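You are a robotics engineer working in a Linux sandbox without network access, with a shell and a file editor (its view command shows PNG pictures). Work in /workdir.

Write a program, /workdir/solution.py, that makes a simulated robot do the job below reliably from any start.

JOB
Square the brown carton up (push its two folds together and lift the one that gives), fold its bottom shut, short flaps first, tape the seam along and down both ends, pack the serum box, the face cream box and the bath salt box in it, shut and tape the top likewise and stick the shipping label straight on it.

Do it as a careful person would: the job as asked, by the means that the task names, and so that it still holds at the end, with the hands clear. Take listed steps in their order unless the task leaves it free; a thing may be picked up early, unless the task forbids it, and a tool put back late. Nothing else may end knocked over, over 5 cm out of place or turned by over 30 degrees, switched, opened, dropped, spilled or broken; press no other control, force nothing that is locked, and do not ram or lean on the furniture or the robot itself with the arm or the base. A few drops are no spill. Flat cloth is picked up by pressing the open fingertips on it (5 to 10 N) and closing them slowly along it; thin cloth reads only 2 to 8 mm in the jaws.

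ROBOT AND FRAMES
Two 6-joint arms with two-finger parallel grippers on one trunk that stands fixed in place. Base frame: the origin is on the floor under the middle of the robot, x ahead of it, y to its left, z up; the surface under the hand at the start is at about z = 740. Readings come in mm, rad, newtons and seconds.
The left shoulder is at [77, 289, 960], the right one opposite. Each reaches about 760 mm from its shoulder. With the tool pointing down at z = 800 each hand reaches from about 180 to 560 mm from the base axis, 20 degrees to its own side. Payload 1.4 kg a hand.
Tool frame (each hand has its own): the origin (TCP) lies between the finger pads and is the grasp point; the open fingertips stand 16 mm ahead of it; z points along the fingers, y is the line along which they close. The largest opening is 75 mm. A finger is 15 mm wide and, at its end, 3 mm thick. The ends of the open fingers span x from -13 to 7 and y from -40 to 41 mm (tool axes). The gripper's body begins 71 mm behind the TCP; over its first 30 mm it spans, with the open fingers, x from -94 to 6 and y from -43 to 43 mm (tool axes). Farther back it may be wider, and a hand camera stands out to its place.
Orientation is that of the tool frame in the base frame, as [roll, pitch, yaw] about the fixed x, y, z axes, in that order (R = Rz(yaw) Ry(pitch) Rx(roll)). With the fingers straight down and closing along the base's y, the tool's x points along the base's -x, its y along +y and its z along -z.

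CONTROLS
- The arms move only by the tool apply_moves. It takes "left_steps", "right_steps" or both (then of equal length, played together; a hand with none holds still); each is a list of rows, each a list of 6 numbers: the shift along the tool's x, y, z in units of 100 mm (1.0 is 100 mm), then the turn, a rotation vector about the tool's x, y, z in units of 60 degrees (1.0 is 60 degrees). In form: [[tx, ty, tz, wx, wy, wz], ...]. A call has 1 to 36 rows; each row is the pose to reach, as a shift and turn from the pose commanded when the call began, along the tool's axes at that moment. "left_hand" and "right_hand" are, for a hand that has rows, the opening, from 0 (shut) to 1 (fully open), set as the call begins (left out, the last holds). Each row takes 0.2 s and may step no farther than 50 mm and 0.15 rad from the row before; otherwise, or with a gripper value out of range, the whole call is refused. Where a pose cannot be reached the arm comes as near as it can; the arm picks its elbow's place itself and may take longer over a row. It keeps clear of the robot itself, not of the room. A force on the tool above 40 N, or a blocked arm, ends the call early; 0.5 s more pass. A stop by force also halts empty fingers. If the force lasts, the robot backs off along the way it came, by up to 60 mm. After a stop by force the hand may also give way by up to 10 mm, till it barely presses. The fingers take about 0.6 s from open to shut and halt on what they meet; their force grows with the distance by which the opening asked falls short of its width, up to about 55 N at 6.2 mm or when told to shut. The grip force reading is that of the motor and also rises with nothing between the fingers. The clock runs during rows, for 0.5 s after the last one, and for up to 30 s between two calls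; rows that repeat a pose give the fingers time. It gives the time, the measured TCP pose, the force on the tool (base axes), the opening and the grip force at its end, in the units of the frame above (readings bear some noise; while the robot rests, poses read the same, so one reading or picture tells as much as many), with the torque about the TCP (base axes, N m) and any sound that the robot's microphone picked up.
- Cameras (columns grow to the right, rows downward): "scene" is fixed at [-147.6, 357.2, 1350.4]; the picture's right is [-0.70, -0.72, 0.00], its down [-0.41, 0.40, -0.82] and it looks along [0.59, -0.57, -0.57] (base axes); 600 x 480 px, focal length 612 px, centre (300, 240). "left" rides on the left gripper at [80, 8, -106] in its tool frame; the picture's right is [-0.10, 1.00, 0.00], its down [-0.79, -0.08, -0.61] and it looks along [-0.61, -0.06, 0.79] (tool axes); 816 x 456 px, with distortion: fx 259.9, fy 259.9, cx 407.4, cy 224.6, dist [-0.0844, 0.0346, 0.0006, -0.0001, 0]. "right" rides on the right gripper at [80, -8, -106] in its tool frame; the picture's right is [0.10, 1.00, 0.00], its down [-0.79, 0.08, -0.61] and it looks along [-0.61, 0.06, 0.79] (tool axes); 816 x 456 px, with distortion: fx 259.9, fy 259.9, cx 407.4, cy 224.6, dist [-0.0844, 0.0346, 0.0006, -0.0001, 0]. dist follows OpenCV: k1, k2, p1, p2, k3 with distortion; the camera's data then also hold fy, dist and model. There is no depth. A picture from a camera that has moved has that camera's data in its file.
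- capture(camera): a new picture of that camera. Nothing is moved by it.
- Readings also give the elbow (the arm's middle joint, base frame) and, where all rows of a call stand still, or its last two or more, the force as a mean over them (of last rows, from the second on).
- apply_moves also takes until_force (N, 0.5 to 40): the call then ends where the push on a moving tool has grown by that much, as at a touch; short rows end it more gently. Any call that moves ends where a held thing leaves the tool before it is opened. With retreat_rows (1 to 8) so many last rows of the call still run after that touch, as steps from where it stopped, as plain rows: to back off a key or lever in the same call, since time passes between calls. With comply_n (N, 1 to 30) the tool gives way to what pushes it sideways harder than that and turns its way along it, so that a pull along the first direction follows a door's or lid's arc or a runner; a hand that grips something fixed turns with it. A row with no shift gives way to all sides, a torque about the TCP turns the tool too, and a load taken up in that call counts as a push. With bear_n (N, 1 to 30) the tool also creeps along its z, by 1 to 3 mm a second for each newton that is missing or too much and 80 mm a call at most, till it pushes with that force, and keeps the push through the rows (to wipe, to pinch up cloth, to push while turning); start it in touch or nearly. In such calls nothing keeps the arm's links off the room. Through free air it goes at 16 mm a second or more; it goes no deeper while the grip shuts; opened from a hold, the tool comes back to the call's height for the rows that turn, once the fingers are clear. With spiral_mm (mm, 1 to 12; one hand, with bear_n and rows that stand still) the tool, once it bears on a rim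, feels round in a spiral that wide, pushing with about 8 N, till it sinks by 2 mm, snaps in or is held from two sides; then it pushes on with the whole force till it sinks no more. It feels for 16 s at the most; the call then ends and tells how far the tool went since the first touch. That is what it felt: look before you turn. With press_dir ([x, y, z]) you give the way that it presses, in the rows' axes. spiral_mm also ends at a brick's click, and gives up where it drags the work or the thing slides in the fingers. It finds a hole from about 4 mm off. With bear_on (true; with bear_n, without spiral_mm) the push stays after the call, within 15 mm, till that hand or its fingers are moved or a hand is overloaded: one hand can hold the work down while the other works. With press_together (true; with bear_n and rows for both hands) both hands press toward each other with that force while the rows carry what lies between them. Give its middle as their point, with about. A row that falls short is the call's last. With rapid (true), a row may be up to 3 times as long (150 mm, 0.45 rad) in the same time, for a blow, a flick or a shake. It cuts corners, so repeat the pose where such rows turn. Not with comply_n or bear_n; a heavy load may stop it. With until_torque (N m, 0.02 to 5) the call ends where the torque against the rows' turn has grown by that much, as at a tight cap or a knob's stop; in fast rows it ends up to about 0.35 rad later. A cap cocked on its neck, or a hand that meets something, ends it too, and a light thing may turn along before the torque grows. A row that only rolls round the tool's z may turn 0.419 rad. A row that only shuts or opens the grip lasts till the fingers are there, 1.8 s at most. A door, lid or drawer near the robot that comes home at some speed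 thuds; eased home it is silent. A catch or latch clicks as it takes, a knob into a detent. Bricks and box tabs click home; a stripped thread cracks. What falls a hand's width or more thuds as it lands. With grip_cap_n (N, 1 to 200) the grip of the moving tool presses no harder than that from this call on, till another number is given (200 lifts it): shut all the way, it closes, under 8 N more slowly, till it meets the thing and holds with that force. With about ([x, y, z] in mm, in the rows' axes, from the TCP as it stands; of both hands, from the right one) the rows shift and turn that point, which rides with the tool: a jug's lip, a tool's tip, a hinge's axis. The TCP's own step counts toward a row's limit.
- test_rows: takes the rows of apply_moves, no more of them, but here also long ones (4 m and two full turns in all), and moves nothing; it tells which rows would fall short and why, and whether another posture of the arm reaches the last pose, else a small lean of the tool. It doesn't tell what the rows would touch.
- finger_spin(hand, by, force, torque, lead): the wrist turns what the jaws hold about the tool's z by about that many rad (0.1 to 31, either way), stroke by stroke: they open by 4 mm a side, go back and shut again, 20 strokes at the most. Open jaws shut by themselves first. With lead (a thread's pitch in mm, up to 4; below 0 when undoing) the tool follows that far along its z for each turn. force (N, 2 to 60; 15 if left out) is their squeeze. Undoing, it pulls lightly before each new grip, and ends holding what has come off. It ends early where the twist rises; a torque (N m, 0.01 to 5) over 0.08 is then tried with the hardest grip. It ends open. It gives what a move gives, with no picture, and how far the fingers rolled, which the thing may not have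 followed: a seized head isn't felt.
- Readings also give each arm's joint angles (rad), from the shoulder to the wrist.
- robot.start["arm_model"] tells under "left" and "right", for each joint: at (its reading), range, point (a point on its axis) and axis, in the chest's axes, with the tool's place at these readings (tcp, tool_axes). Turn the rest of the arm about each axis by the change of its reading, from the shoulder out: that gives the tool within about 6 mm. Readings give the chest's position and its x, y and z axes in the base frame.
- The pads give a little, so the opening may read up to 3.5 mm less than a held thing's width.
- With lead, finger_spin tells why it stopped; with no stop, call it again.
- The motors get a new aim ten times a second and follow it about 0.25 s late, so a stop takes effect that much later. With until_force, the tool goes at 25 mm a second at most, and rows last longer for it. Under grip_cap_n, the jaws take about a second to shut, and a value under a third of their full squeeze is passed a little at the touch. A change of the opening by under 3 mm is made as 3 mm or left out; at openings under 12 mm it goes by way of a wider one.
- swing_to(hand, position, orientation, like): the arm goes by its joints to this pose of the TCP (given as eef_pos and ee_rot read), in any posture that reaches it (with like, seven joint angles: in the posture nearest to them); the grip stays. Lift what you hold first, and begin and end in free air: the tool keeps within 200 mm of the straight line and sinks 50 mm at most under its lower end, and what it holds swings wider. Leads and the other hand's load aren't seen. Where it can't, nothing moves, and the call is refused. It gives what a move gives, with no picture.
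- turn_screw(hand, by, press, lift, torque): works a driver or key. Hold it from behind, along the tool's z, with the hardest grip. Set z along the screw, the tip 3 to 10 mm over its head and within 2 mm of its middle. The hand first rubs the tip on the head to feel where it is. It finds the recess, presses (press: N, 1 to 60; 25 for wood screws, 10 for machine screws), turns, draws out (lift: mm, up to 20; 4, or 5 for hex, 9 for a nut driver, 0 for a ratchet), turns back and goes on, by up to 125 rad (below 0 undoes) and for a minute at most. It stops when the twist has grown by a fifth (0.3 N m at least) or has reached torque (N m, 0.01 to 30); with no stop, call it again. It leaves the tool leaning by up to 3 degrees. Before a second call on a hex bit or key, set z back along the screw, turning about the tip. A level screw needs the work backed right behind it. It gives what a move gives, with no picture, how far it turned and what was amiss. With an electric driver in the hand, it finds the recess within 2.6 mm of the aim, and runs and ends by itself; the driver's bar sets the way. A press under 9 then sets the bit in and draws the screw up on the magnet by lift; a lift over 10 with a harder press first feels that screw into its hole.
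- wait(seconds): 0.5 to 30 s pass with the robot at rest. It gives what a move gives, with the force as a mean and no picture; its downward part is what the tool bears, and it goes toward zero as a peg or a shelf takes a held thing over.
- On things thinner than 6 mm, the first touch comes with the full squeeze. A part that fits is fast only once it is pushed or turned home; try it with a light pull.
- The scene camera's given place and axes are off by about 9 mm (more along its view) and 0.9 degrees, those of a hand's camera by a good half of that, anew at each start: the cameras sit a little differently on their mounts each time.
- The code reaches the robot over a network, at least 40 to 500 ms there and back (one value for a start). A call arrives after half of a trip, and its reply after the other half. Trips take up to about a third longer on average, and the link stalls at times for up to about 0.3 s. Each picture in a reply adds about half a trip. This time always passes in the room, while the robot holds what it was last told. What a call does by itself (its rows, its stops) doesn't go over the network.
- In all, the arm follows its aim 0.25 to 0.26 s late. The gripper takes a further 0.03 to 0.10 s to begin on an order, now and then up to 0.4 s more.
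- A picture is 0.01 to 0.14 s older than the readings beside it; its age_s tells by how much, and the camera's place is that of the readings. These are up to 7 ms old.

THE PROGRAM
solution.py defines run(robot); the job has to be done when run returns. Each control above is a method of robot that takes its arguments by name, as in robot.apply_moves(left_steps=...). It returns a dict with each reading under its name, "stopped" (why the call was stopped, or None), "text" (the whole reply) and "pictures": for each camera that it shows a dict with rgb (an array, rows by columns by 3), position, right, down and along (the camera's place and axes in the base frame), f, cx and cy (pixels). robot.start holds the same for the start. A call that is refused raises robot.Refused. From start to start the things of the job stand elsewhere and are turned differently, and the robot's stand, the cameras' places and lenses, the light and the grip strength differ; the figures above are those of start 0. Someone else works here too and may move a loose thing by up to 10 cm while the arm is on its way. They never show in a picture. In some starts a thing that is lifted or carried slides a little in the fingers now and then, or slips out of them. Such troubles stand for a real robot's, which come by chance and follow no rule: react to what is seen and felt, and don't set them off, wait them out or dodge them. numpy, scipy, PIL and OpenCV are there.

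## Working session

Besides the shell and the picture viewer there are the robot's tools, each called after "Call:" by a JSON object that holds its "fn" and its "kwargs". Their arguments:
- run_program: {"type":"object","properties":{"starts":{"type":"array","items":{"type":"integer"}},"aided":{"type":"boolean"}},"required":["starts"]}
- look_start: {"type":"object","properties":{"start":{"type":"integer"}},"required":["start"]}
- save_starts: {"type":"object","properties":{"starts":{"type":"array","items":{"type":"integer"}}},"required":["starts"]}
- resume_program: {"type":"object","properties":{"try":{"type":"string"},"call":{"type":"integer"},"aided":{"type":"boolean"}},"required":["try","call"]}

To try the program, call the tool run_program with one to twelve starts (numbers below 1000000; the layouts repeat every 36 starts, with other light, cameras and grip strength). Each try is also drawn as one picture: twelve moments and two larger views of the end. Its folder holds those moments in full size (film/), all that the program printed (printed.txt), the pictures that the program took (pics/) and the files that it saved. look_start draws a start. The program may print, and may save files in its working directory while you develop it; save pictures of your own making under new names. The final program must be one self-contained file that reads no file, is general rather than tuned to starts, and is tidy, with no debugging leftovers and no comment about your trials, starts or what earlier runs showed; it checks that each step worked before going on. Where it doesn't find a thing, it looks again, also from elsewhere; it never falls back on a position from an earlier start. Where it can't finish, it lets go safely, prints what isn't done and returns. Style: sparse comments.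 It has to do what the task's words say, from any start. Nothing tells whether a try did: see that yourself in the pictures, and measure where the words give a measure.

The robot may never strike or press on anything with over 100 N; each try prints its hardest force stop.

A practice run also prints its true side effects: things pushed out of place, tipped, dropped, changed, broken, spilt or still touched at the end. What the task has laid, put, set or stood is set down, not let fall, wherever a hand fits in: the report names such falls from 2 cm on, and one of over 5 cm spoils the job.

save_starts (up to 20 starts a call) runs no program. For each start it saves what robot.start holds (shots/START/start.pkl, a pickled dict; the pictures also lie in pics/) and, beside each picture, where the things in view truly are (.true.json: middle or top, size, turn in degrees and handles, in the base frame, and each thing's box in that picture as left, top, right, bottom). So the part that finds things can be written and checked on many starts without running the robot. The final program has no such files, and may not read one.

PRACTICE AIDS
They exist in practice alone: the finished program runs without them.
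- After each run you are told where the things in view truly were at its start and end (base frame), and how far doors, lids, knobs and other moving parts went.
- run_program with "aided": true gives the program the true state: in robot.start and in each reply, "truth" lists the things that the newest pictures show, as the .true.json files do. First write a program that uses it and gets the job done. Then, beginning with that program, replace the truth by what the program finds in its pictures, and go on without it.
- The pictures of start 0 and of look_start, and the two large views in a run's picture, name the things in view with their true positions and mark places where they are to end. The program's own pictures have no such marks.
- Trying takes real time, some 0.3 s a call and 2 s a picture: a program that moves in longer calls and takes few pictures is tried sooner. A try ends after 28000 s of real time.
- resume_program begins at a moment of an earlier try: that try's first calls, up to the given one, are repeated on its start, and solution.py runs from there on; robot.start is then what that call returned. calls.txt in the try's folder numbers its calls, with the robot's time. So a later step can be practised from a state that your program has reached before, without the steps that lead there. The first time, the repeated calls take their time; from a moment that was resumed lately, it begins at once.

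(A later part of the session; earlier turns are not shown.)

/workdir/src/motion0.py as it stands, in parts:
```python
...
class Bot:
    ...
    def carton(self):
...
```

```bash
cd /workdir; for s in 0 3 4 17 23 30 32; do echo "##### $s"; grep -v "^    way\|TRUTH\|TRUE\|gun \|parking\|stand \|lying \|pair" runs/076_start$s/printed.txt | sed -n '/squaring the carton up/,$p' | awk '/track/{n++} n<2' | sed 's/ o=0.0//g' | cut -c1-170; done
```

```text
##### 0
[28] t=31.4 real=212 cpu=36    ===== squaring the carton up
    flat [453.1, -207.1, -132.3] [480.0, -250.0, -82.0] 1.1
    restow bath salt box right [380.0, 35.0, 150.0]
[41] spot bath salt box 25 [447, 31, -48] err [1.7, -0.1, 0.6] [0.89, 14.0, 0.6]
[43] t=89.0 grip | l p=[298,380,979] e=[-2,0,-1]/0 W=[0,0,0] o=75.1 | r p=[444,30,762] e=[-3,-1,-7]/1 W=[-1,0,2] o=49.5
[47] t=97.2 down | l p=[299,380,979] e=[-1,0,-1]/0 W=[0,0,0] o=75.1 | r p=[379,31,764] e=[-1,-4,-5]/1 W=[0,0,0] o=49.3
[52] spot flat carton 25 [451, -204, -131] err [-1.6, 2.6, 1.0] [0.52, 84.0, 0.21]
[54] t=110.6 dragged | l p=[444,-159,762] e=[4,15,-5]/3 W=[0,-2,-6] | r p=[478,-409,764] e=[-27,10,-3]/6 W=[3,-1,-5]
[58] spot flat carton 130 [461, -239, -102] err [-0.5, 1.1, 0.3] [0.65, 94.0, 0.29]
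[61] spot flat carton 25 [466, -244, -102] err [3.8, -3.5, 0.1] [0.61, 62.0, 0.09]
[63] t=123.0 touch | l p=[481,-110,755] e=[-2,11,-1]/3 W=[1,-7,-7] | r p=[403,-481,755] e=[-1,14,-4]/3 W=[0,3,1]
[64] t=124.0 8 | l p=[480,-110,755] e=[-1,0,0]/0 W=[-2,-8,-6] | r p=[404,-477,765] e=[1,3,0]/1 W=[1,7,1]
[65] t=125.1 11 | l p=[479,-111,756] e=[-2,-1,1]/0 W=[-2,-11,-6] | r p=[403,-475,775] e=[0,5,0]/1 W=[2,10,1]
[66] t=126.0 15 | l p=[478,-113,756] e=[-3,-3,1]/1 W=[-3,-14,-6] | r p=[405,-474,778] e=[1,7,2]/1 W=[3,13,0]
[67] t=127.0 19 | l p=[477,-114,756] e=[-4,-4,2]/1 W=[-4,-18,-7] | r p=[405,-472,778] e=[1,9,3]/2 W=[4,17,0]
[68] t=128.1 23 | l p=[476,-115,756] e=[-5,-5,1]/1 W=[-5,-21,-7] | r p=[407,-471,782] e=[4,10,6]/2 W=[5,20,-2]
[69] t=129.1 27 | l p=[475,-117,758] e=[-6,-7,3]/1 W=[-6,-25,-7] | r p=[409,-466,789] e=[6,14,9]/3 W=[6,23,-3]
[70] t=130.4 eased | l p=[481,-109,755] e=[0,1,0]/1 W=[-1,-4,-4] | r p=[411,-477,795] e=[3,3,4]/1 W=[1,3,-2]
[71] t=133.2 99 | l p=[482,-107,755] e=[1,4,0]/0 W=[-1,-2,-4] | r p=[442,-320,903] e=[-2,-7,0]/1 W=[0,3,-1]
[73] t=137.2 136 | l p=[509,19,902] e=[1,2,-2]/1 W=[0,0,0] | r p=[459,-223,850] e=[-2,6,-8]/1 W=[0,0,0]
[78] t=151.6 track Lying [489, -213, -109, 0, 4, 1, -3, -22] err [3, -61, -6, -51, 4, 1, -3, -22] 0.41 140
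    RETRY the hand cannot get there
##### 3
[28] t=38.9 real=225 cpu=36    ===== squaring the carton up
    flat [439.8, -316.8, -6.2] [480.0, -300.0, -90.0] 1.1
    restow bath salt box left [465.0, 235.0, 0.0]
[41] spot bath salt box 25 [486, 6, -33] err [-0.9, 2.5, -0.2] [0.97, 18.0, 0.61]
[43] t=99.2 grip | l p=[488,4,770] e=[2,-2,1]/0 W=[0,0,0] o=49.3 | r p=[300,-378,980] e=[0,2,0]/1 W=[0,0,0] o=45.7
[47] t=105.6 down | l p=[461,238,770] e=[-4,3,1]/1 W=[2,0,-4] o=49.3 | r p=[299,-377,979] e=[-1,3,-1]/1 W=[0,0,0] o=45.7
[52] spot flat carton 25 [445, -314, -7] err [5.4, 1.5, -0.9] [0.63, 83.0, 0.15]
[54] t=120.0 dragged | l p=[484,-219,761] e=[-14,-4,-5]/3 W=[2,0,-6] | r p=[492,-459,767] e=[15,10,-1]/4 W=[-3,-1,-4]
[57] spot flat carton 130 [467, -300, -65] err [-1.8, -1.7, 0.5] [0.6, 55.0, 0.25]
[60] spot flat carton 25 [473, -295, -67] err [3.7, 3.1, -1.2] [0.61, 72.0, 0.16]
[62] t=138.1 dragged | l p=[440,-217,759] e=[-9,1,-6]/2 W=[1,0,-6] | r p=[495,-466,768] e=[17,4,0]/4 W=[-3,-1,-4]
[65] spot flat carton 130 [485, -301, -85] err [-0.6, -2.5, -0.1] [0.59, 62.0, 0.29]
[68] spot flat carton 25 [478, -296, -80] err [-7.1, 2.3, 4.9] [0.39, 69.0, 0.06]
[70] t=154.3 touch | l p=[470,-167,753] e=[-2,12,-2]/3 W=[2,-8,-8] | r p=[504,-547,757] e=[-1,15,-2]/3 W=[-1,3,0]
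[71] t=155.6 8 | l p=[469,-167,754] e=[-1,0,1]/0 W=[1,-8,-6] | r p=[502,-544,763] e=[-2,3,-4]/2 W=[-1,7,1]
[72] t=156.8 11 | l p=[469,-168,755] e=[-1,-1,2]/1 W=[1,-11,-7] | r p=[504,-542,779] e=[0,6,2]/1 W=[-1,10,0]
[73] t=158.1 15 | l p=[469,-168,755] e=[-1,-1,2]/1 W=[1,-15,-7] | r p=[505,-539,784] e=[1,8,7]/1 W=[-1,13,-1]
[74] t=159.5 19 | l p=[468,-170,755] e=[-2,-3,3]/1 W=[2,-18,-7] | r p=[506,-535,787] e=[2,12,10]/2 W=[-1,17,-2]
[75] t=161.1 eased | l p=[471,-166,754] e=[1,2,2]/0 W=[0,-4,-5] | r p=[505,-543,789] e=[1,3,1]/0 W=[0,4,-1]
[76] t=164.2 99 | l p=[471,-166,754] e=[1,2,1]/0 W=[0,-2,-5] | r p=[487,-372,899] e=[-2,3,-4]/1 W=[-1,2,0]
[78] t=168.7 136 | l p=[459,-37,900] e=[0,1,-2]/1 W=[0,0,0] | r p=[475,-287,849] e=[-6,3,-9]/2 W=[0,0,0]
[83] t=184.2 track Lying [482, -286, -85, 2, -3, 2, -20, -21] err [5, -106, 6, -51, -3, 2, -20, -21] 0.41 148
    RETRY the hand cannot get there
##### 4
[28] t=35.2 real=212 cpu=37    ===== squaring the carton up
    flat [392.1, -323.7, -90.8] [430.0, -350.0, -82.0] 0.3
    restow bath salt box right [361.0, -40.0, 240.0]
[41] spot bath salt box 25 [374, -77, -46] err [0.5, -2.2, 0.2] [0.88, 18.0, 0.61]
[43] t=94.2 grip | l p=[298,380,978] e=[-2,0,-2]/0 W=[0,0,1] o=75.0 | r p=[372,-77,766] e=[-2,0,-3]/0 W=[-1,0,2] o=49.4
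[47] t=100.5 down | l p=[298,380,978] e=[-2,0,-2]/0 W=[0,0,1] o=75.0 | r p=[358,-41,766] e=[-3,-1,-3]/0 W=[0,0,-1] o=49.4
[52] spot flat carton 25 [391, -327, -92] err [-0.7, -3.8, -0.5] [0.43, 87.0, 0.21]
[54] t=114.1 dragged | l p=[382,-263,763] e=[-10,7,-3]/3 W=[3,-3,-9] | r p=[430,-508,766] e=[-25,10,-1]/6 W=[3,-1,-8]
[57] spot flat carton 130 [421, -346, -85] err [2.0, 1.4, 0.5] [0.71, 51.0, 0.24]
[60] spot flat carton 25 [422, -343, -86] err [2.9, 4.7, -0.8] [0.49, 64.0, 0.14]
[62] t=131.5 dragged | l p=[385,-267,763] e=[-6,4,-3]/2 W=[2,-2,-8] | r p=[437,-513,767] e=[-16,3,-1]/3 W=[2,0,-7]
[65] spot flat carton 130 [423, -349, -85] err [0.4, 0.0, 0.5] [0.81, 63.0, 0.25]
[68] spot flat carton 25 [402, -340, -83] err [-18.6, 12.4, 1.5] [0.4, 70.0, 0.07]
   # 69 stopped in row 2 (right hand): the force on the tool passed its limit at 40 N (the readings are from after the stop); the commanded pose is now the measured one
    RETRY stopped in row 2 (right hand): the force on the tool passed its limit at 40 N (the readings are from after the stop); the commanded pose is now the measured one
[75] spot flat carton 130 [398, -351, -84] err [-22.8, 1.2, -1.3] [0.7, 44.0, 0.16]
[78] spot flat carton 25 [425, -353, -84] err [4.6, -0.1, -0.3] [0.71, 71.0, 0.11]
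[80] t=162.5 touch | l p=[404,-221,758] e=[-1,12,2]/3 W=[2,-9,-8] | r p=[447,-600,757] e=[-2,12,-2]/2 W=[0,3,0]
[81] t=163.9 8 | l p=[403,-220,758] e=[-1,0,1]/1 W=[1,-9,-6] | r p=[445,-597,767] e=[-2,3,0]/1 W=[-1,7,1]
[82] t=165.2 11 | l p=[403,-221,759] e=[0,-1,2]/0 W=[1,-11,-6] | r p=[445,-596,781] e=[-2,5,4]/1 W=[-1,10,-1]
[83] t=166.3 15 | l p=[403,-222,759] e=[-1,-1,2]/0 W=[2,-15,-7] | r p=[446,-593,783] e=[-1,7,6]/2 W=[-1,13,-1]
[84] t=167.5 19 | l p=[402,-223,761] e=[-2,-2,3]/0 W=[2,-19,-7] | r p=[446,-592,784] e=[-1,8,7]/2 W=[-2,17,-2]
   # 85 stopped in row 2 (right hand): the arm was blocked (hand on something outside); the commanded pose is now the measured one
    RETRY stopped in row 2 (right hand): the arm was blocked (hand on something outside); the commanded pose is now the measured one
[91] spot flat carton 130 [418, -350, -83] err [-3.0, 1.1, 1.5] [0.6, 62.0, 0.29]
[94] spot flat carton 25 [430, -352, -83] err [8.6, -1.5, 1.5] [0.48, 75.0, 0.1]
[96] t=187.1 touch | l p=[398,-217,757] e=[-3,13,1]/3 W=[2,-9,-9] | r p=[447,-596,757] e=[-3,13,-2]/3 W=[-1,3,0]
[97] t=188.3 8 | l p=[398,-217,758] e=[0,0,2]/0 W=[1,-9,-7] | r p=[446,-593,768] e=[-1,3,2]/1 W=[-1,7,0]
[98] t=189.4 11 | l p=[399,-217,759] e=[0,0,2]/0 W=[1,-11,-7] | r p=[446,-591,779] e=[-1,5,2]/1 W=[-1,10,0]
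[99] t=190.7 15 | l p=[398,-218,759] e=[-1,-1,3]/0 W=[2,-15,-7] | r p=[447,-589,783] e=[0,7,6]/1 W=[-1,13,-1]
[100] t=191.8 19 | l p=[397,-220,760] e=[-2,-3,3]/1 W=[2,-19,-7] | r p=[446,-586,783] e=[-1,10,6]/2 W=[-2,17,-1]
[101] t=192.9 23 | l p=[397,-220,760] e=[-1,-3,4]/1 W=[3,-23,-7] | r p=[446,-584,787] e=[0,12,10]/2 W=[-2,20,-3]
[102] t=194.4 eased | l p=[399,-215,757] e=[1,2,1]/0 W=[0,-5,-4] | r p=[449,-592,790] e=[1,3,3]/0 W=[0,4,-1]
[103] t=197.4 99 | l p=[400,-215,758] e=[2,2,2]/1 W=[1,-3,-5] | r p=[422,-432,901] e=[-4,-8,-1]/2 W=[0,4,0]
[105] t=201.7 136 | l p=[383,-87,908] e=[1,1,1]/0 W=[0,-1,0] | r p=[419,-383,901] e=[4,-43,42]/13 W=[3,7,-15]
[110] t=216.9 track Lying [424, -369, -82, 1, 11, -4, -3, -22] err [18, -120, 3, -49, 11, -4, -4, -22] 0.4 175
    RETRY the hand cannot get there
##### 17
[28] t=38.2 real=201 cpu=35    ===== squaring the carton up
    flat [453.3, -236.9, -59.2] [480.0, -225.0, -74.0] 1.3
[42] spot flat carton 25 [455, -236, -60] err [1.2, -0.6, -0.3] [0.44, 71.0, 0.18]
[44] t=102.2 dragged | l p=[461,-142,763] e=[-19,-2,-4]/4 W=[3,-1,-8] | r p=[527,-389,766] e=[1,0,-1]/0 W=[0,0,-5]
[48] spot flat carton 130 [476, -227, -69] err [6.5, -0.2, -1.0] [0.5, 106.0, 0.25]
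[51] spot flat carton 25 [469, -225, -68] err [-0.8, 2.0, -0.2] [0.53, 72.0, 0.18]
[53] t=114.5 dragged | l p=[418,-158,764] e=[-11,-1,-3]/2 W=[2,0,-7] | r p=[524,-390,766] e=[0,-1,-1]/1 W=[0,0,-5]
[57] spot flat carton 130 [481, -227, -72] err [3.9, 0.1, -0.9] [0.53, 106.0, 0.26]
[60] spot flat carton 25 [479, -233, -73] err [1.8, -6.0, -1.7] [0.54, 72.0, 0.09]
[62] t=130.3 touch | l p=[435,-97,756] e=[-5,15,1]/4 W=[3,-9,-9] | r p=[551,-460,756] e=[-5,17,-3]/3 W=[-1,3,0]
[63] t=131.5 8 | l p=[434,-96,757] e=[0,1,1]/0 W=[3,-8,-6] | r p=[552,-456,767] e=[1,4,1]/1 W=[-3,6,0]
[64] t=132.8 11 | l p=[435,-97,757] e=[0,1,1]/0 W=[4,-11,-6] | r p=[550,-454,778] e=[-1,6,2]/1 W=[-3,9,0]
[65] t=133.9 15 | l p=[435,-98,758] e=[0,-1,2]/0 W=[5,-14,-7] | r p=[551,-452,781] e=[0,8,5]/1 W=[-4,13,-1]
[66] t=135.2 19 | l p=[435,-98,758] e=[0,-1,2]/1 W=[6,-18,-7] | r p=[550,-450,782] e=[-1,10,5]/2 W=[-5,16,-1]
[67] t=136.4 23 | l p=[435,-100,760] e=[0,-3,4]/1 W=[7,-21,-7] | r p=[550,-446,786] e=[-1,14,8]/2 W=[-6,20,-2]
[68] t=138.1 eased | l p=[435,-95,756] e=[0,2,0]/0 W=[1,-4,-5] | r p=[551,-455,789] e=[1,4,2]/0 W=[-1,4,-1]
[69] t=141.1 99 | l p=[435,-95,756] e=[0,3,1]/0 W=[1,-2,-5] | r p=[495,-301,900] e=[0,-4,-3]/1 W=[-1,3,0]
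[71] t=145.6 136 | l p=[391,27,903] e=[-1,1,-3]/1 W=[0,0,1] | r p=[458,-216,847] e=[-10,0,-11]/3 W=[0,0,0]
[76] t=161.6 track Lying [466, -199, -70, 2, -8, -4, 0, -2] err [25, -83, 3, -51, -8, -4, -1, -2] 0.46 128
[79] confirm [3, -3, -1] 0.8 39 true [0, 0, 0]
[81] t=172.0 touch | l p=[395,19,756] e=[-9,19,1]/5 W=[5,-13,-15] | r p=[506,-337,841] e=[-1,5,-3]/1 W=[0,1,1]
[82] t=173.6 eased | l p=[395,18,756] e=[-9,19,0]/5 W=[5,-13,-14] | r p=[498,-327,841] e=[-9,13,-5]/3 W=[0,2,0]
[83] t=176.0 99 | l p=[395,19,756] e=[-9,19,0]/5 W=[5,-11,-14] | r p=[463,-200,907] e=[-1,2,4]/0 W=[0,1,-3]
[85] t=180.8 136 | l p=[365,126,907] e=[-2,2,1]/1 W=[1,-1,-2] | r p=[444,-114,864] e=[4,6,6]/2 W=[0,0,-6]
##### 23
[28] t=35.7 real=220 cpu=34    ===== squaring the carton up
    flat [333.2, -253.7, -57.4] [480.0, -325.0, -90.0] 0.8
    restow bath salt box left [344.0, -15.0, 210.0]
[41] spot bath salt box 25 [404, -35, 44] err [0.1, 2.1, -0.5] [0.91, 16.0, 0.81]
[43] t=95.8 grip | l p=[402,-33,764] e=[-2,1,-5]/0 W=[-1,0,2] o=49.8 | r p=[298,-380,979] e=[-2,0,-1]/1 W=[0,0,0] o=46.0
[47] t=104.9 down | l p=[343,-11,764] e=[-1,4,-5]/1 W=[0,0,0] o=49.8 | r p=[298,-380,979] e=[-2,0,-1]/1 W=[0,0,1] o=46.0
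[52] spot flat carton 25 [332, -255, -56] err [-0.0, -1.9, 0.8] [0.53, 99.0, 0.11]
[54] t=119.0 dragged | l p=[429,-233,762] e=[-21,6,-5]/5 W=[4,-4,-9] | r p=[475,-494,765] e=[-5,0,-2]/1 W=[1,0,-6]
[57] spot flat carton 130 [459, -319, -86] err [3.9, 0.4, -0.1] [0.83, 42.0, 0.19]
[60] spot flat carton 25 [444, -318, -82] err [-11.0, 1.7, 4.5] [0.37, 73.0, 0.06]
[62] t=134.4 touch | l p=[444,-181,755] e=[-2,17,1]/4 W=[2,-11,-9] | r p=[468,-563,755] e=[-2,19,-4]/4 W=[-1,2,0]
[63] t=135.6 8 | l p=[443,-180,756] e=[-1,1,1]/1 W=[1,-9,-7] | r p=[468,-559,764] e=[-1,3,-2]/1 W=[-1,7,1]
[64] t=136.7 11 | l p=[442,-181,757] e=[-1,0,2]/0 W=[1,-11,-7] | r p=[467,-557,776] e=[-1,5,0]/1 W=[0,10,0]
[65] t=137.9 15 | l p=[443,-182,758] e=[-1,-1,2]/1 W=[1,-15,-7] | r p=[469,-556,782] e=[1,7,7]/1 W=[-1,13,-2]
[66] t=139.6 eased | l p=[444,-179,756] e=[0,2,1]/0 W=[0,-4,-5] | r p=[469,-560,787] e=[0,2,2]/1 W=[0,3,-1]
[67] t=142.5 99 | l p=[445,-178,756] e=[1,3,1]/1 W=[0,-3,-5] | r p=[497,-469,977] e=[40,-78,74]/23 W=[-3,16,-12]
[69] t=146.8 136 | l p=[425,-41,893] e=[-10,10,-12]/3 W=[1,-1,1] | r p=[449,-299,849] e=[-3,6,-9]/1 W=[-1,1,0]
[74] t=161.9 track Lying [461, -254, -84, -5, -1, 6, 7, -3] err None 0.45 145
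[76] confirm [1, 0, 1] 0.38 49 true None
[78] t=174.1 gripped | l p=[297,379,979] e=[-3,-1,-1]/0 W=[0,0,1] | r p=[357,-264,913] e=[1,0,1]/0 W=[-1,0,0]
[79] t=179.2 stands | l p=[297,379,979] e=[-3,-1,-1]/0 W=[0,0,1] | r p=[489,-178,972] e=[-1,0,-1]/0 W=[-1,0,0]
##### 30
[28] t=32.4 real=195 cpu=37    ===== squaring the carton up
    flat [399.2, -5.3, -91.5] [480.0, -100.0, -74.0] 1.3
[42] spot flat carton 25 [397, -8, -92] err [-2.5, -4.7, -0.6] [0.51, 83.0, 0.23]
[44] t=90.1 dragged | l p=[417,-12,765] e=[-17,20,-3]/6 W=[2,-3,-8] | r p=[519,-304,766] e=[-22,15,-2]/6 W=[2,-2,-7]
[48] spot flat carton 130 [458, -81, -76] err [-2.6, -2.3, 0.0] [0.55, 83.0, 0.22]
[51] spot flat carton 25 [466, -82, -76] err [5.3, -3.5, -0.3] [0.7, 63.0, 0.05]
[53] t=101.8 touch | l p=[419,55,756] e=[-9,19,0]/4 W=[6,-12,-16] | r p=[510,-317,756] e=[-9,17,-4]/3 W=[-1,2,0]
[54] t=102.8 8 | l p=[418,56,757] e=[-1,1,1]/1 W=[3,-9,-7] | r p=[507,-314,765] e=[-3,3,0]/2 W=[-2,6,1]
[55] t=103.8 11 | l p=[417,56,757] e=[-1,1,1]/0 W=[3,-12,-7] | r p=[506,-312,777] e=[-4,5,1]/1 W=[-2,9,0]
[56] t=104.8 15 | l p=[417,54,757] e=[-1,-1,1]/0 W=[4,-15,-7] | r p=[507,-311,779] e=[-2,6,3]/2 W=[-3,13,-1]
[57] t=105.8 19 | l p=[417,54,758] e=[-2,-2,1]/0 W=[5,-19,-7] | r p=[506,-309,780] e=[-3,8,4]/2 W=[-4,17,-1]
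[58] t=106.8 23 | l p=[417,52,758] e=[-2,-3,2]/1 W=[5,-22,-8] | r p=[508,-307,783] e=[-1,10,6]/2 W=[-4,20,-2]
[59] t=108.0 27 | l p=[417,51,759] e=[-1,-4,3]/1 W=[6,-26,-8] | r p=[511,-300,793] e=[1,17,13]/3 W=[-5,24,-4]
[60] t=109.4 eased | l p=[417,57,756] e=[-1,2,0]/1 W=[1,-5,-5] | r p=[513,-310,797] e=[-1,4,3]/1 W=[-1,3,-2]
[61] t=112.3 99 | l p=[418,57,756] e=[-1,2,0]/1 W=[1,-3,-5] | r p=[474,-156,904] e=[2,-8,1]/1 W=[-1,3,-1]
[63] t=116.4 136 | l p=[385,182,906] e=[-2,0,-1]/0 W=[0,0,0] | r p=[446,-76,856] e=[-5,-10,-2]/3 W=[1,2,-3]
[68] t=131.5 track Lying [431, -57, -81, -1, 0, -2, 14, 1] err [-1, -61, -1, -23, 0, -2, 14, 1] 0.56 110
[71] confirm [0, -3, -1] 0.75 28 true [0, 0, 0]
[73] t=139.4 touch | l p=[409,123,756] e=[-3,1,0]/1 W=[1,-4,-6] | r p=[454,-167,893] e=[-1,0,-1]/0 W=[0,1,0]
[74] t=140.9 eased | l p=[409,122,756] e=[-3,0,0]/1 W=[2,-5,-5] | r p=[451,-153,893] e=[-3,12,-2]/2 W=[0,2,-1]
[75] t=142.5 99 | l p=[410,123,756] e=[-2,1,0]/1 W=[1,-3,-5] | r p=[434,-94,898] e=[-7,-8,-4]/3 W=[0,3,0]
[77] t=146.5 136 | l p=[390,252,907] e=[0,2,1]/0 W=[0,-1,-1] | r p=[420,-24,861] e=[-8,-23,3]/6 W=[1,4,-4]
##### 32
[28] t=31.0 real=188 cpu=37    ===== squaring the carton up
    flat [548.1, -110.4, -109.4] [530.0, -150.0, -74.0] 1.3
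[42] spot flat carton 25 [551, -112, -111] err [2.6, -3.3, -1.7] [0.42, 81.0, 0.27]
[44] t=88.1 dragged | l p=[476,-72,764] e=[-3,10,-3]/3 W=[1,-2,-7] | r p=[572,-360,768] e=[-19,8,0]/5 W=[3,-1,-8]
[48] spot flat carton 130 [521, -143, -76] err [-0.1, -3.7, 0.6] [0.51, 102.0, 0.32]
[51] spot flat carton 25 [521, -140, -75] err [0.1, -0.4, 1.6] [0.55, 72.0, 0.08]
[53] t=100.8 touch | l p=[490,-14,756] e=[-3,12,1]/3 W=[3,-8,-8] | r p=[578,-384,758] e=[-2,14,-1]/2 W=[-1,3,0]
[54] t=101.8 8 | l p=[489,-13,756] e=[0,0,0]/1 W=[2,-8,-6] | r p=[575,-381,766] e=[-3,3,-2]/2 W=[-2,7,1]
[55] t=102.8 11 | l p=[490,-14,756] e=[0,0,0]/0 W=[2,-11,-6] | r p=[576,-378,780] e=[-1,6,2]/1 W=[-3,10,0]
[56] t=103.8 15 | l p=[489,-15,757] e=[-1,-1,1]/0 W=[3,-14,-6] | r p=[577,-376,782] e=[0,8,4]/1 W=[-3,13,0]
[57] t=104.8 19 | l p=[488,-16,757] e=[-2,-3,2]/1 W=[4,-18,-7] | r p=[579,-373,786] e=[2,11,8]/2 W=[-4,17,-1]
[58] t=106.3 eased | l p=[490,-12,756] e=[0,1,0]/1 W=[1,-4,-4] | r p=[576,-382,786] e=[0,2,1]/0 W=[0,4,-1]
[59] t=109.1 99 | l p=[490,-10,756] e=[0,4,0]/1 W=[0,-2,-4] | r p=[583,-290,974] e=[48,-72,71]/20 W=[-5,15,-10]
   # 61  heard: thud
[61] t=113.1 136 | l p=[449,117,895] e=[-9,5,-11]/3 W=[1,0,2] | r p=[508,-134,849] e=[-6,1,-9]/2 W=[0,1,-1]
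[66] t=127.9 track Lying [508, -142, -81, 2, 3, 30, 7, 7] err None 0.44 132
```

```bash
cd /workdir
for s in 17 30; do echo "##### $s"; grep -v "^    way\|TRUTH\|TRUE\|gun \|parking\|stand \|lying \|pair" runs/076_start$s/printed.txt | sed -n '/squaring the carton up/,$p' | awk '/track/{n++} n>=2' | sed 's/ o=0.0//g; s/l p=\[29[0-9],3[78][0-9],9[78][0-9]\][^|]*//' | cut -c1-170 | head -$([ $s = 17 ] && echo 12 || echo 62); done
```

```text
##### 17
[90] t=204.2 track Lying [456, -162, -76, 0, 1, -2, -1, 0] err [4, -27, 1, -11, 1, -2, -1, 0] 0.56 138
[93] confirm [1, -1, 0] 0.69 27 true [0, 0, 0]
[95] t=213.4 touch | l p=[420,-3,756] e=[-4,14,0]/3 W=[2,-9,-9] | r p=[482,-269,901] e=[0,5,-1]/1 W=[0,0,0]
[96] t=215.0 eased | l p=[424,-16,757] e=[0,2,1]/1 W=[1,-6,-5] | r p=[476,-258,897] e=[-6,13,-6]/2 W=[-1,1,0]
[97] t=216.7 99 | l p=[425,-14,756] e=[1,3,0]/2 W=[1,-4,-5] | r p=[464,-230,901] e=[-6,-8,-2]/2 W=[0,4,0]
[99] t=221.2 136 | l p=[391,111,903] e=[-3,1,-3]/1 W=[0,0,1] | r p=[454,-137,857] e=[3,2,-1]/1 W=[0,0,-3]
[104] t=252.4 track Lying [453, -127, -76, -2, -1, -2, -4, 0] err [0, -1, 0, 0, -1, -2, -5, 0] 0.83 142
[106] confirm [6, 1, 0] 0.74 49 true [0, 1, 0]
[108] t=264.8 gripped | | r p=[352,-152,922] e=[2,0,10]/4 W=[0,0,-3] o=3.1
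[109] t=270.0 stands | | r p=[524,-122,1009] e=[22,13,36]/12 W=[-2,-4,-5] o=3.1
[114] t=277.4 track Carton [411, -227, -57, 2, -29, -11, 0, -5] err [-151, -142, -2, -5, -27, -11, -1, -6] 0.37 109
    RETRY the hand cannot get there
##### 30
[82] t=169.3 track Lying [426, -14, -86, -2, 1, -1, -2, 0] err [1, -2, 0, 0, 1, 0, -3, 0] 0.71 148
[84] confirm [2, 0, 0] 0.77 39 true [-1, 2, 0]
[86] t=180.4 gripped | | r p=[323,-21,921] e=[3,0,9]/3 W=[-1,0,-3] o=3.3
[87] t=185.7 stands | | r p=[507,-133,979] e=[5,2,6]/2 W=[-1,-1,-1] o=3.0
[92] t=192.1 track Carton [430, -143, -53, 5, 4, -8, 5, -1] err [-6, 3, 0, -12, 4, -7, 4, -2] 0.62 70
[94] confirm [-2, 0, 0] 0.9 15 true [0, 0, 0]
[97] t=204.1 shifted | | r p=[401,-250,961] e=[-3,0,-1]/1 W=[0,0,0] o=3.0
[102] t=210.0 track Carton [444, -186, -54, 16, 0, -17, -4, 3] err [-3, 5, -2, 7, -1, -16, -4, 1] 0.59 81
[102] t=210.0 real=721 cpu=47    ===== folding its bottom shut
[105] confirm [2, -5, 1] 0.54 39 true [0, 0, 0]
[106] t=219.8 spread | l p=[528,-130,990] e=[-3,-8,17]/2 W=[4,2,-1] | r p=[352,-241,981] e=[4,-1,3]/2 W=[-5,-3,0]
[110] t=223.9 track Carton [446, -196, -51, 7, -1, -2, -12, -12] err [0, -3, 0, -1, -1, -2, -2, -3] 0.63 89
[113] confirm [0, 0, 0] 0.68 102 true [0, 3, 0]
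[114] t=233.0 in | l p=[353,-131,889] e=[5,-3,1]/1 W=[-1,1,-2] o=75.1 | r p=[483,-301,891] e=[-1,-1,2]/0 W=[0,0,-3] o=74.7
[115] t=235.8 pinched | l p=[349,-126,882] e=[2,2,-5]/1 W=[-1,1,0] o=15.5 | r p=[486,-302,888] e=[2,-1,-2]/1 W=[0,0,-1] o=15.5
[120] t=242.0 track Carton [445, -196, -52, 2, 100, 100, -9, -10] err [0, -4, 0, -1, 0, -1, 1, -1] 0.73 104
[123] confirm [-1, 1, 0] 0.75 52 true [0, 4, 0]
[125] t=248.0 13 {'B': (14,4.5),'F': (15,4.0)} | l p=[487,-123,980] e=[0,1,-5]/1 W=[-3,-2,0] | r p=[379,-226,991] e=[3,0,-2]/1 W=[3,3,1]
[126] t=249.0 30 {'B': (21,6.5),'F': (23,6.3)} | l p=[482,-127,979] e=[8,8,-2]/2 W=[-4,-4,-2] | r p=[386,-221,989] e=[-5,-6,1]/1 W=[4,4,-3]
[127] t=249.9 37 {'B': (32,8.1),'F': (36,7.0)} | l p=[475,-134,975] e=[7,6,-2]/1 W=[-5,-5,-3] | r p=[394,-213,982] e=[-2,-3,-2]/1 W=[5,4,-3]
[128] t=250.7 48 {'B': (46,8.8),'F': (49,5.3)} | l p=[470,-137,961] e=[10,7,-9]/2 W=[-6,-4,-4] | r p=[399,-209,968] e=[-5,-4,-8]/2 W=[4,4,-2]
[129] t=251.7 68 {'B': (91,3.6),'F': (74,3.0)} | l p=[443,-145,929] e=[-5,5,-25]/4 W=[-4,-3,-3] | r p=[415,-204,949] e=[-2,-5,-9]/2 W=[2,2,-1]
[130] t=252.7 88 {'B': (110,3.0),'F': (92,3.0)} | l p=[436,-144,913] e=[-3,8,-22]/4 W=[0,-1,-1] | r p=[426,-200,934] e=[2,-1,-4]/1 W=[0,1,-1]
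[134] t=256.5 track Carton [407, -239, -35, 2, 91, 90, 66, 75] err [0, -2, -1, 0, -2, 0, 31, 69] 0.64 129
[137] confirm [-1, 1, 0] 0.84 41 true [0, 0, 0]
   # 138  the right forearm leant on something, up to 5 N
[138] t=265.4 spread | l p=[483,-117,964] e=[23,24,-3]/6 W=[0,0,-1] | r p=[319,-332,970] e=[-16,-16,-4]/6 W=[-1,0,1]
[142] t=269.5 track Carton [395, -261, -29, 5, 91, 89, -14, -26] err [0, -3, 0, 2, -1, -1, -40, -34] 0.5 149
[145] confirm [0, 3, 0] 0.68 56 true [0, 0, 0]
[146] t=277.1 spread | l p=[448,-157,996] e=[9,-1,26]/5 W=[2,3,-3] | r p=[329,-348,978] e=[-1,-4,3]/1 W=[-1,-4,-2]
[150] t=281.1 track Carton [397, -267, -27, 5, 91, 95, -15, -19] err [5, 4, 5, 5, -1, 4, -11, -13] 0.52 129
[154] confirm [2, -4, -1] 0.7 97 true [0, 0, 0]
[155] t=293.5 in | l p=[286,-235,879] e=[2,2,-9]/1 W=[0,1,0] o=75.1 | r p=[462,-359,886] e=[-4,0,-3]/1 W=[0,0,-1] o=75.1
[156] t=296.1 pinched | l p=[282,-231,878] e=[-2,5,-10]/2 W=[0,0,0] o=15.9 | r p=[463,-360,885] e=[-3,0,-4]/1 W=[0,0,0] o=17.4
[161] t=302.0 track Carton [391, -271, -33, 3, 106, 104, -5, -5] err [0, -2, 0, 0, -2, -4, 0, 3] 0.65 124
[164] confirm [0, -1, 0] 0.68 42 true [0, 2, 0]
[166] t=309.1 13 {'B': (18,4.0),'F': (19,3.0)} | l p=[404,-193,986] e=[-5,-3,0]/1 W=[-2,-3,-1] | r p=[335,-317,991] e=[3,6,0]/2 W=[1,2,1]
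[167] t=310.1 34 {'B': (30,5.5),'F': (33,3.9)} | l p=[401,-203,977] e=[4,4,-2]/1 W=[-2,-4,-2] | r p=[342,-304,983] e=[-2,-1,-1]/1 W=[2,3,-1]
[168] t=311.1 46 {'B': (41,7.5),'F': (45,4.8)} | l p=[402,-207,966] e=[11,9,-6]/2 W=[-3,-6,-3] | r p=[347,-297,973] e=[-4,-4,-3]/2 W=[2,4,-2]
[169] t=312.2 60 {'B': (90,3.0),'F': (67,3.0)} | l p=[368,-224,931] e=[-16,-1,-30]/5 W=[-3,-1,-1] | r p=[353,-285,955] e=[-5,2,-9]/2 W=[1,1,1]
[170] t=313.4 88 {'B': (120,3.0),'F': (96,3.0)} | l p=[367,-219,903] e=[-5,12,-32]/6 W=[0,0,1] | r p=[363,-281,930] e=[-5,1,-9]/1 W=[-1,0,2]
[174] t=316.9 track Carton [355, -300, -19, 9, 99, 108, 21, 56] err [12, 22, 10, 7, -1, 12, -9, 55] 0.42 120
[177] confirm [-3, 0, -1] 0.71 61 true [0, 0, 0]
[178] t=324.2 spread | l p=[398,-219,996] e=[13,-1,26]/5 W=[0,5,-2] | r p=[285,-412,982] e=[0,-4,4]/2 W=[-2,-3,-2]
[182] t=328.4 track Carton [335, -319, -38, 2, 98, 95, -8, -4] err [-1, -2, 0, -1, -1, -1, -1, 3] 0.74 111
    RETRY the hands cannot get there
[187] t=333.6 track Carton [339, -317, -38, 4, 97, 93, -10, -8] err [3, 0, 0, 1, -2, -3, -3, -2] 0.62 109
[190] confirm [-2, -1, -1] 0.71 43 true [-3, 0, 0]
[192] t=341.0 13 {'B': (18,3.4),'F': (18,3.0)} | l p=[363,-240,980] e=[-5,-3,-1]/1 W=[-2,-2,-1] | r p=[279,-358,991] e=[4,4,0]/2 W=[1,2,1]
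[193] t=342.1 34 {'B': (30,4.5),'F': (34,3.0)} | l p=[359,-254,980] e=[4,0,5]/2 W=[-2,-2,-3] | r p=[290,-346,982] e=[0,-3,-2]/1 W=[1,2,0]
[194] t=343.0 46 {'B': (38,6.4),'F': (43,3.8)} | l p=[353,-262,978] e=[5,0,9]/1 W=[-2,-4,-4] | r p=[295,-341,974] e=[-2,-6,-3]/2 W=[2,3,-1]
[195] t=343.9 55 {'B': (82,3.0),'F': (60,3.0)} | l p=[324,-267,938] e=[-19,0,-25]/5 W=[-2,-1,-1] | r p=[303,-330,964] e=[1,0,-5]/1 W=[1,1,1]
[196] t=345.1 88 {'B': (92,3.9),'F': (92,3.0)} | l p=[327,-270,931] e=[0,6,-4]/2 W=[0,-3,-3] | r p=[316,-321,934] e=[0,0,-4]/1 W=[0,0,0]
[200] t=349.6 track Carton [301, -371, -37, 4, 99, 96, 27, 47] err [-2, -6, 3, 1, 0, 1, 5, 44] 0.61 110
folding its bottom shut failed: it did not work in several tries
[200] t=349.6 real=1087 cpu=61    ===== letting go
[202] t=353.6 real=1093 cpu=61    ===== setting the box down
[213] t=370.2 real=1133 cpu=62    ===== clearing the hands
not done: folding its bottom shut, taping its bottom, turning it upright, packing the boxes, folding its top shut, taping its top, sticking the label on
```

```bash
cd /workdir
sed -n 45,50p runs/076_start9/calls.txt | cut -c1-600; ls runs/076_start9 runs/076_start9/film
```

```text
45 101.0 s apply_moves
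46 103.7 s apply_moves
47 106.2 s apply_moves
48 107.1 s swing_to
49 108.6 s apply_moves
50 109.6 s apply_moves
runs/076_start9:
calls.txt
film
film.png
log28_survey.pkl
log30_spot.pkl
log39_spot.pkl
log42_spot.pkl
log53_spot.pkl
log62_spot.pkl
pics
printed.txt
solution.py
state0.pkl
state28.pkl
state30.pkl
state39.pkl
state42.pkl
state48.pkl
state51.pkl
state53.pkl
state62.pkl

runs/076_start9/film:
00_0s.png
01_7s.png
02_23s.png
03_29s.png
04_36s.png
05_78s.png
06_84s.png
07_99s.png
08_106s.png
09_114s.png
10_129s.png
11_132s.png
```

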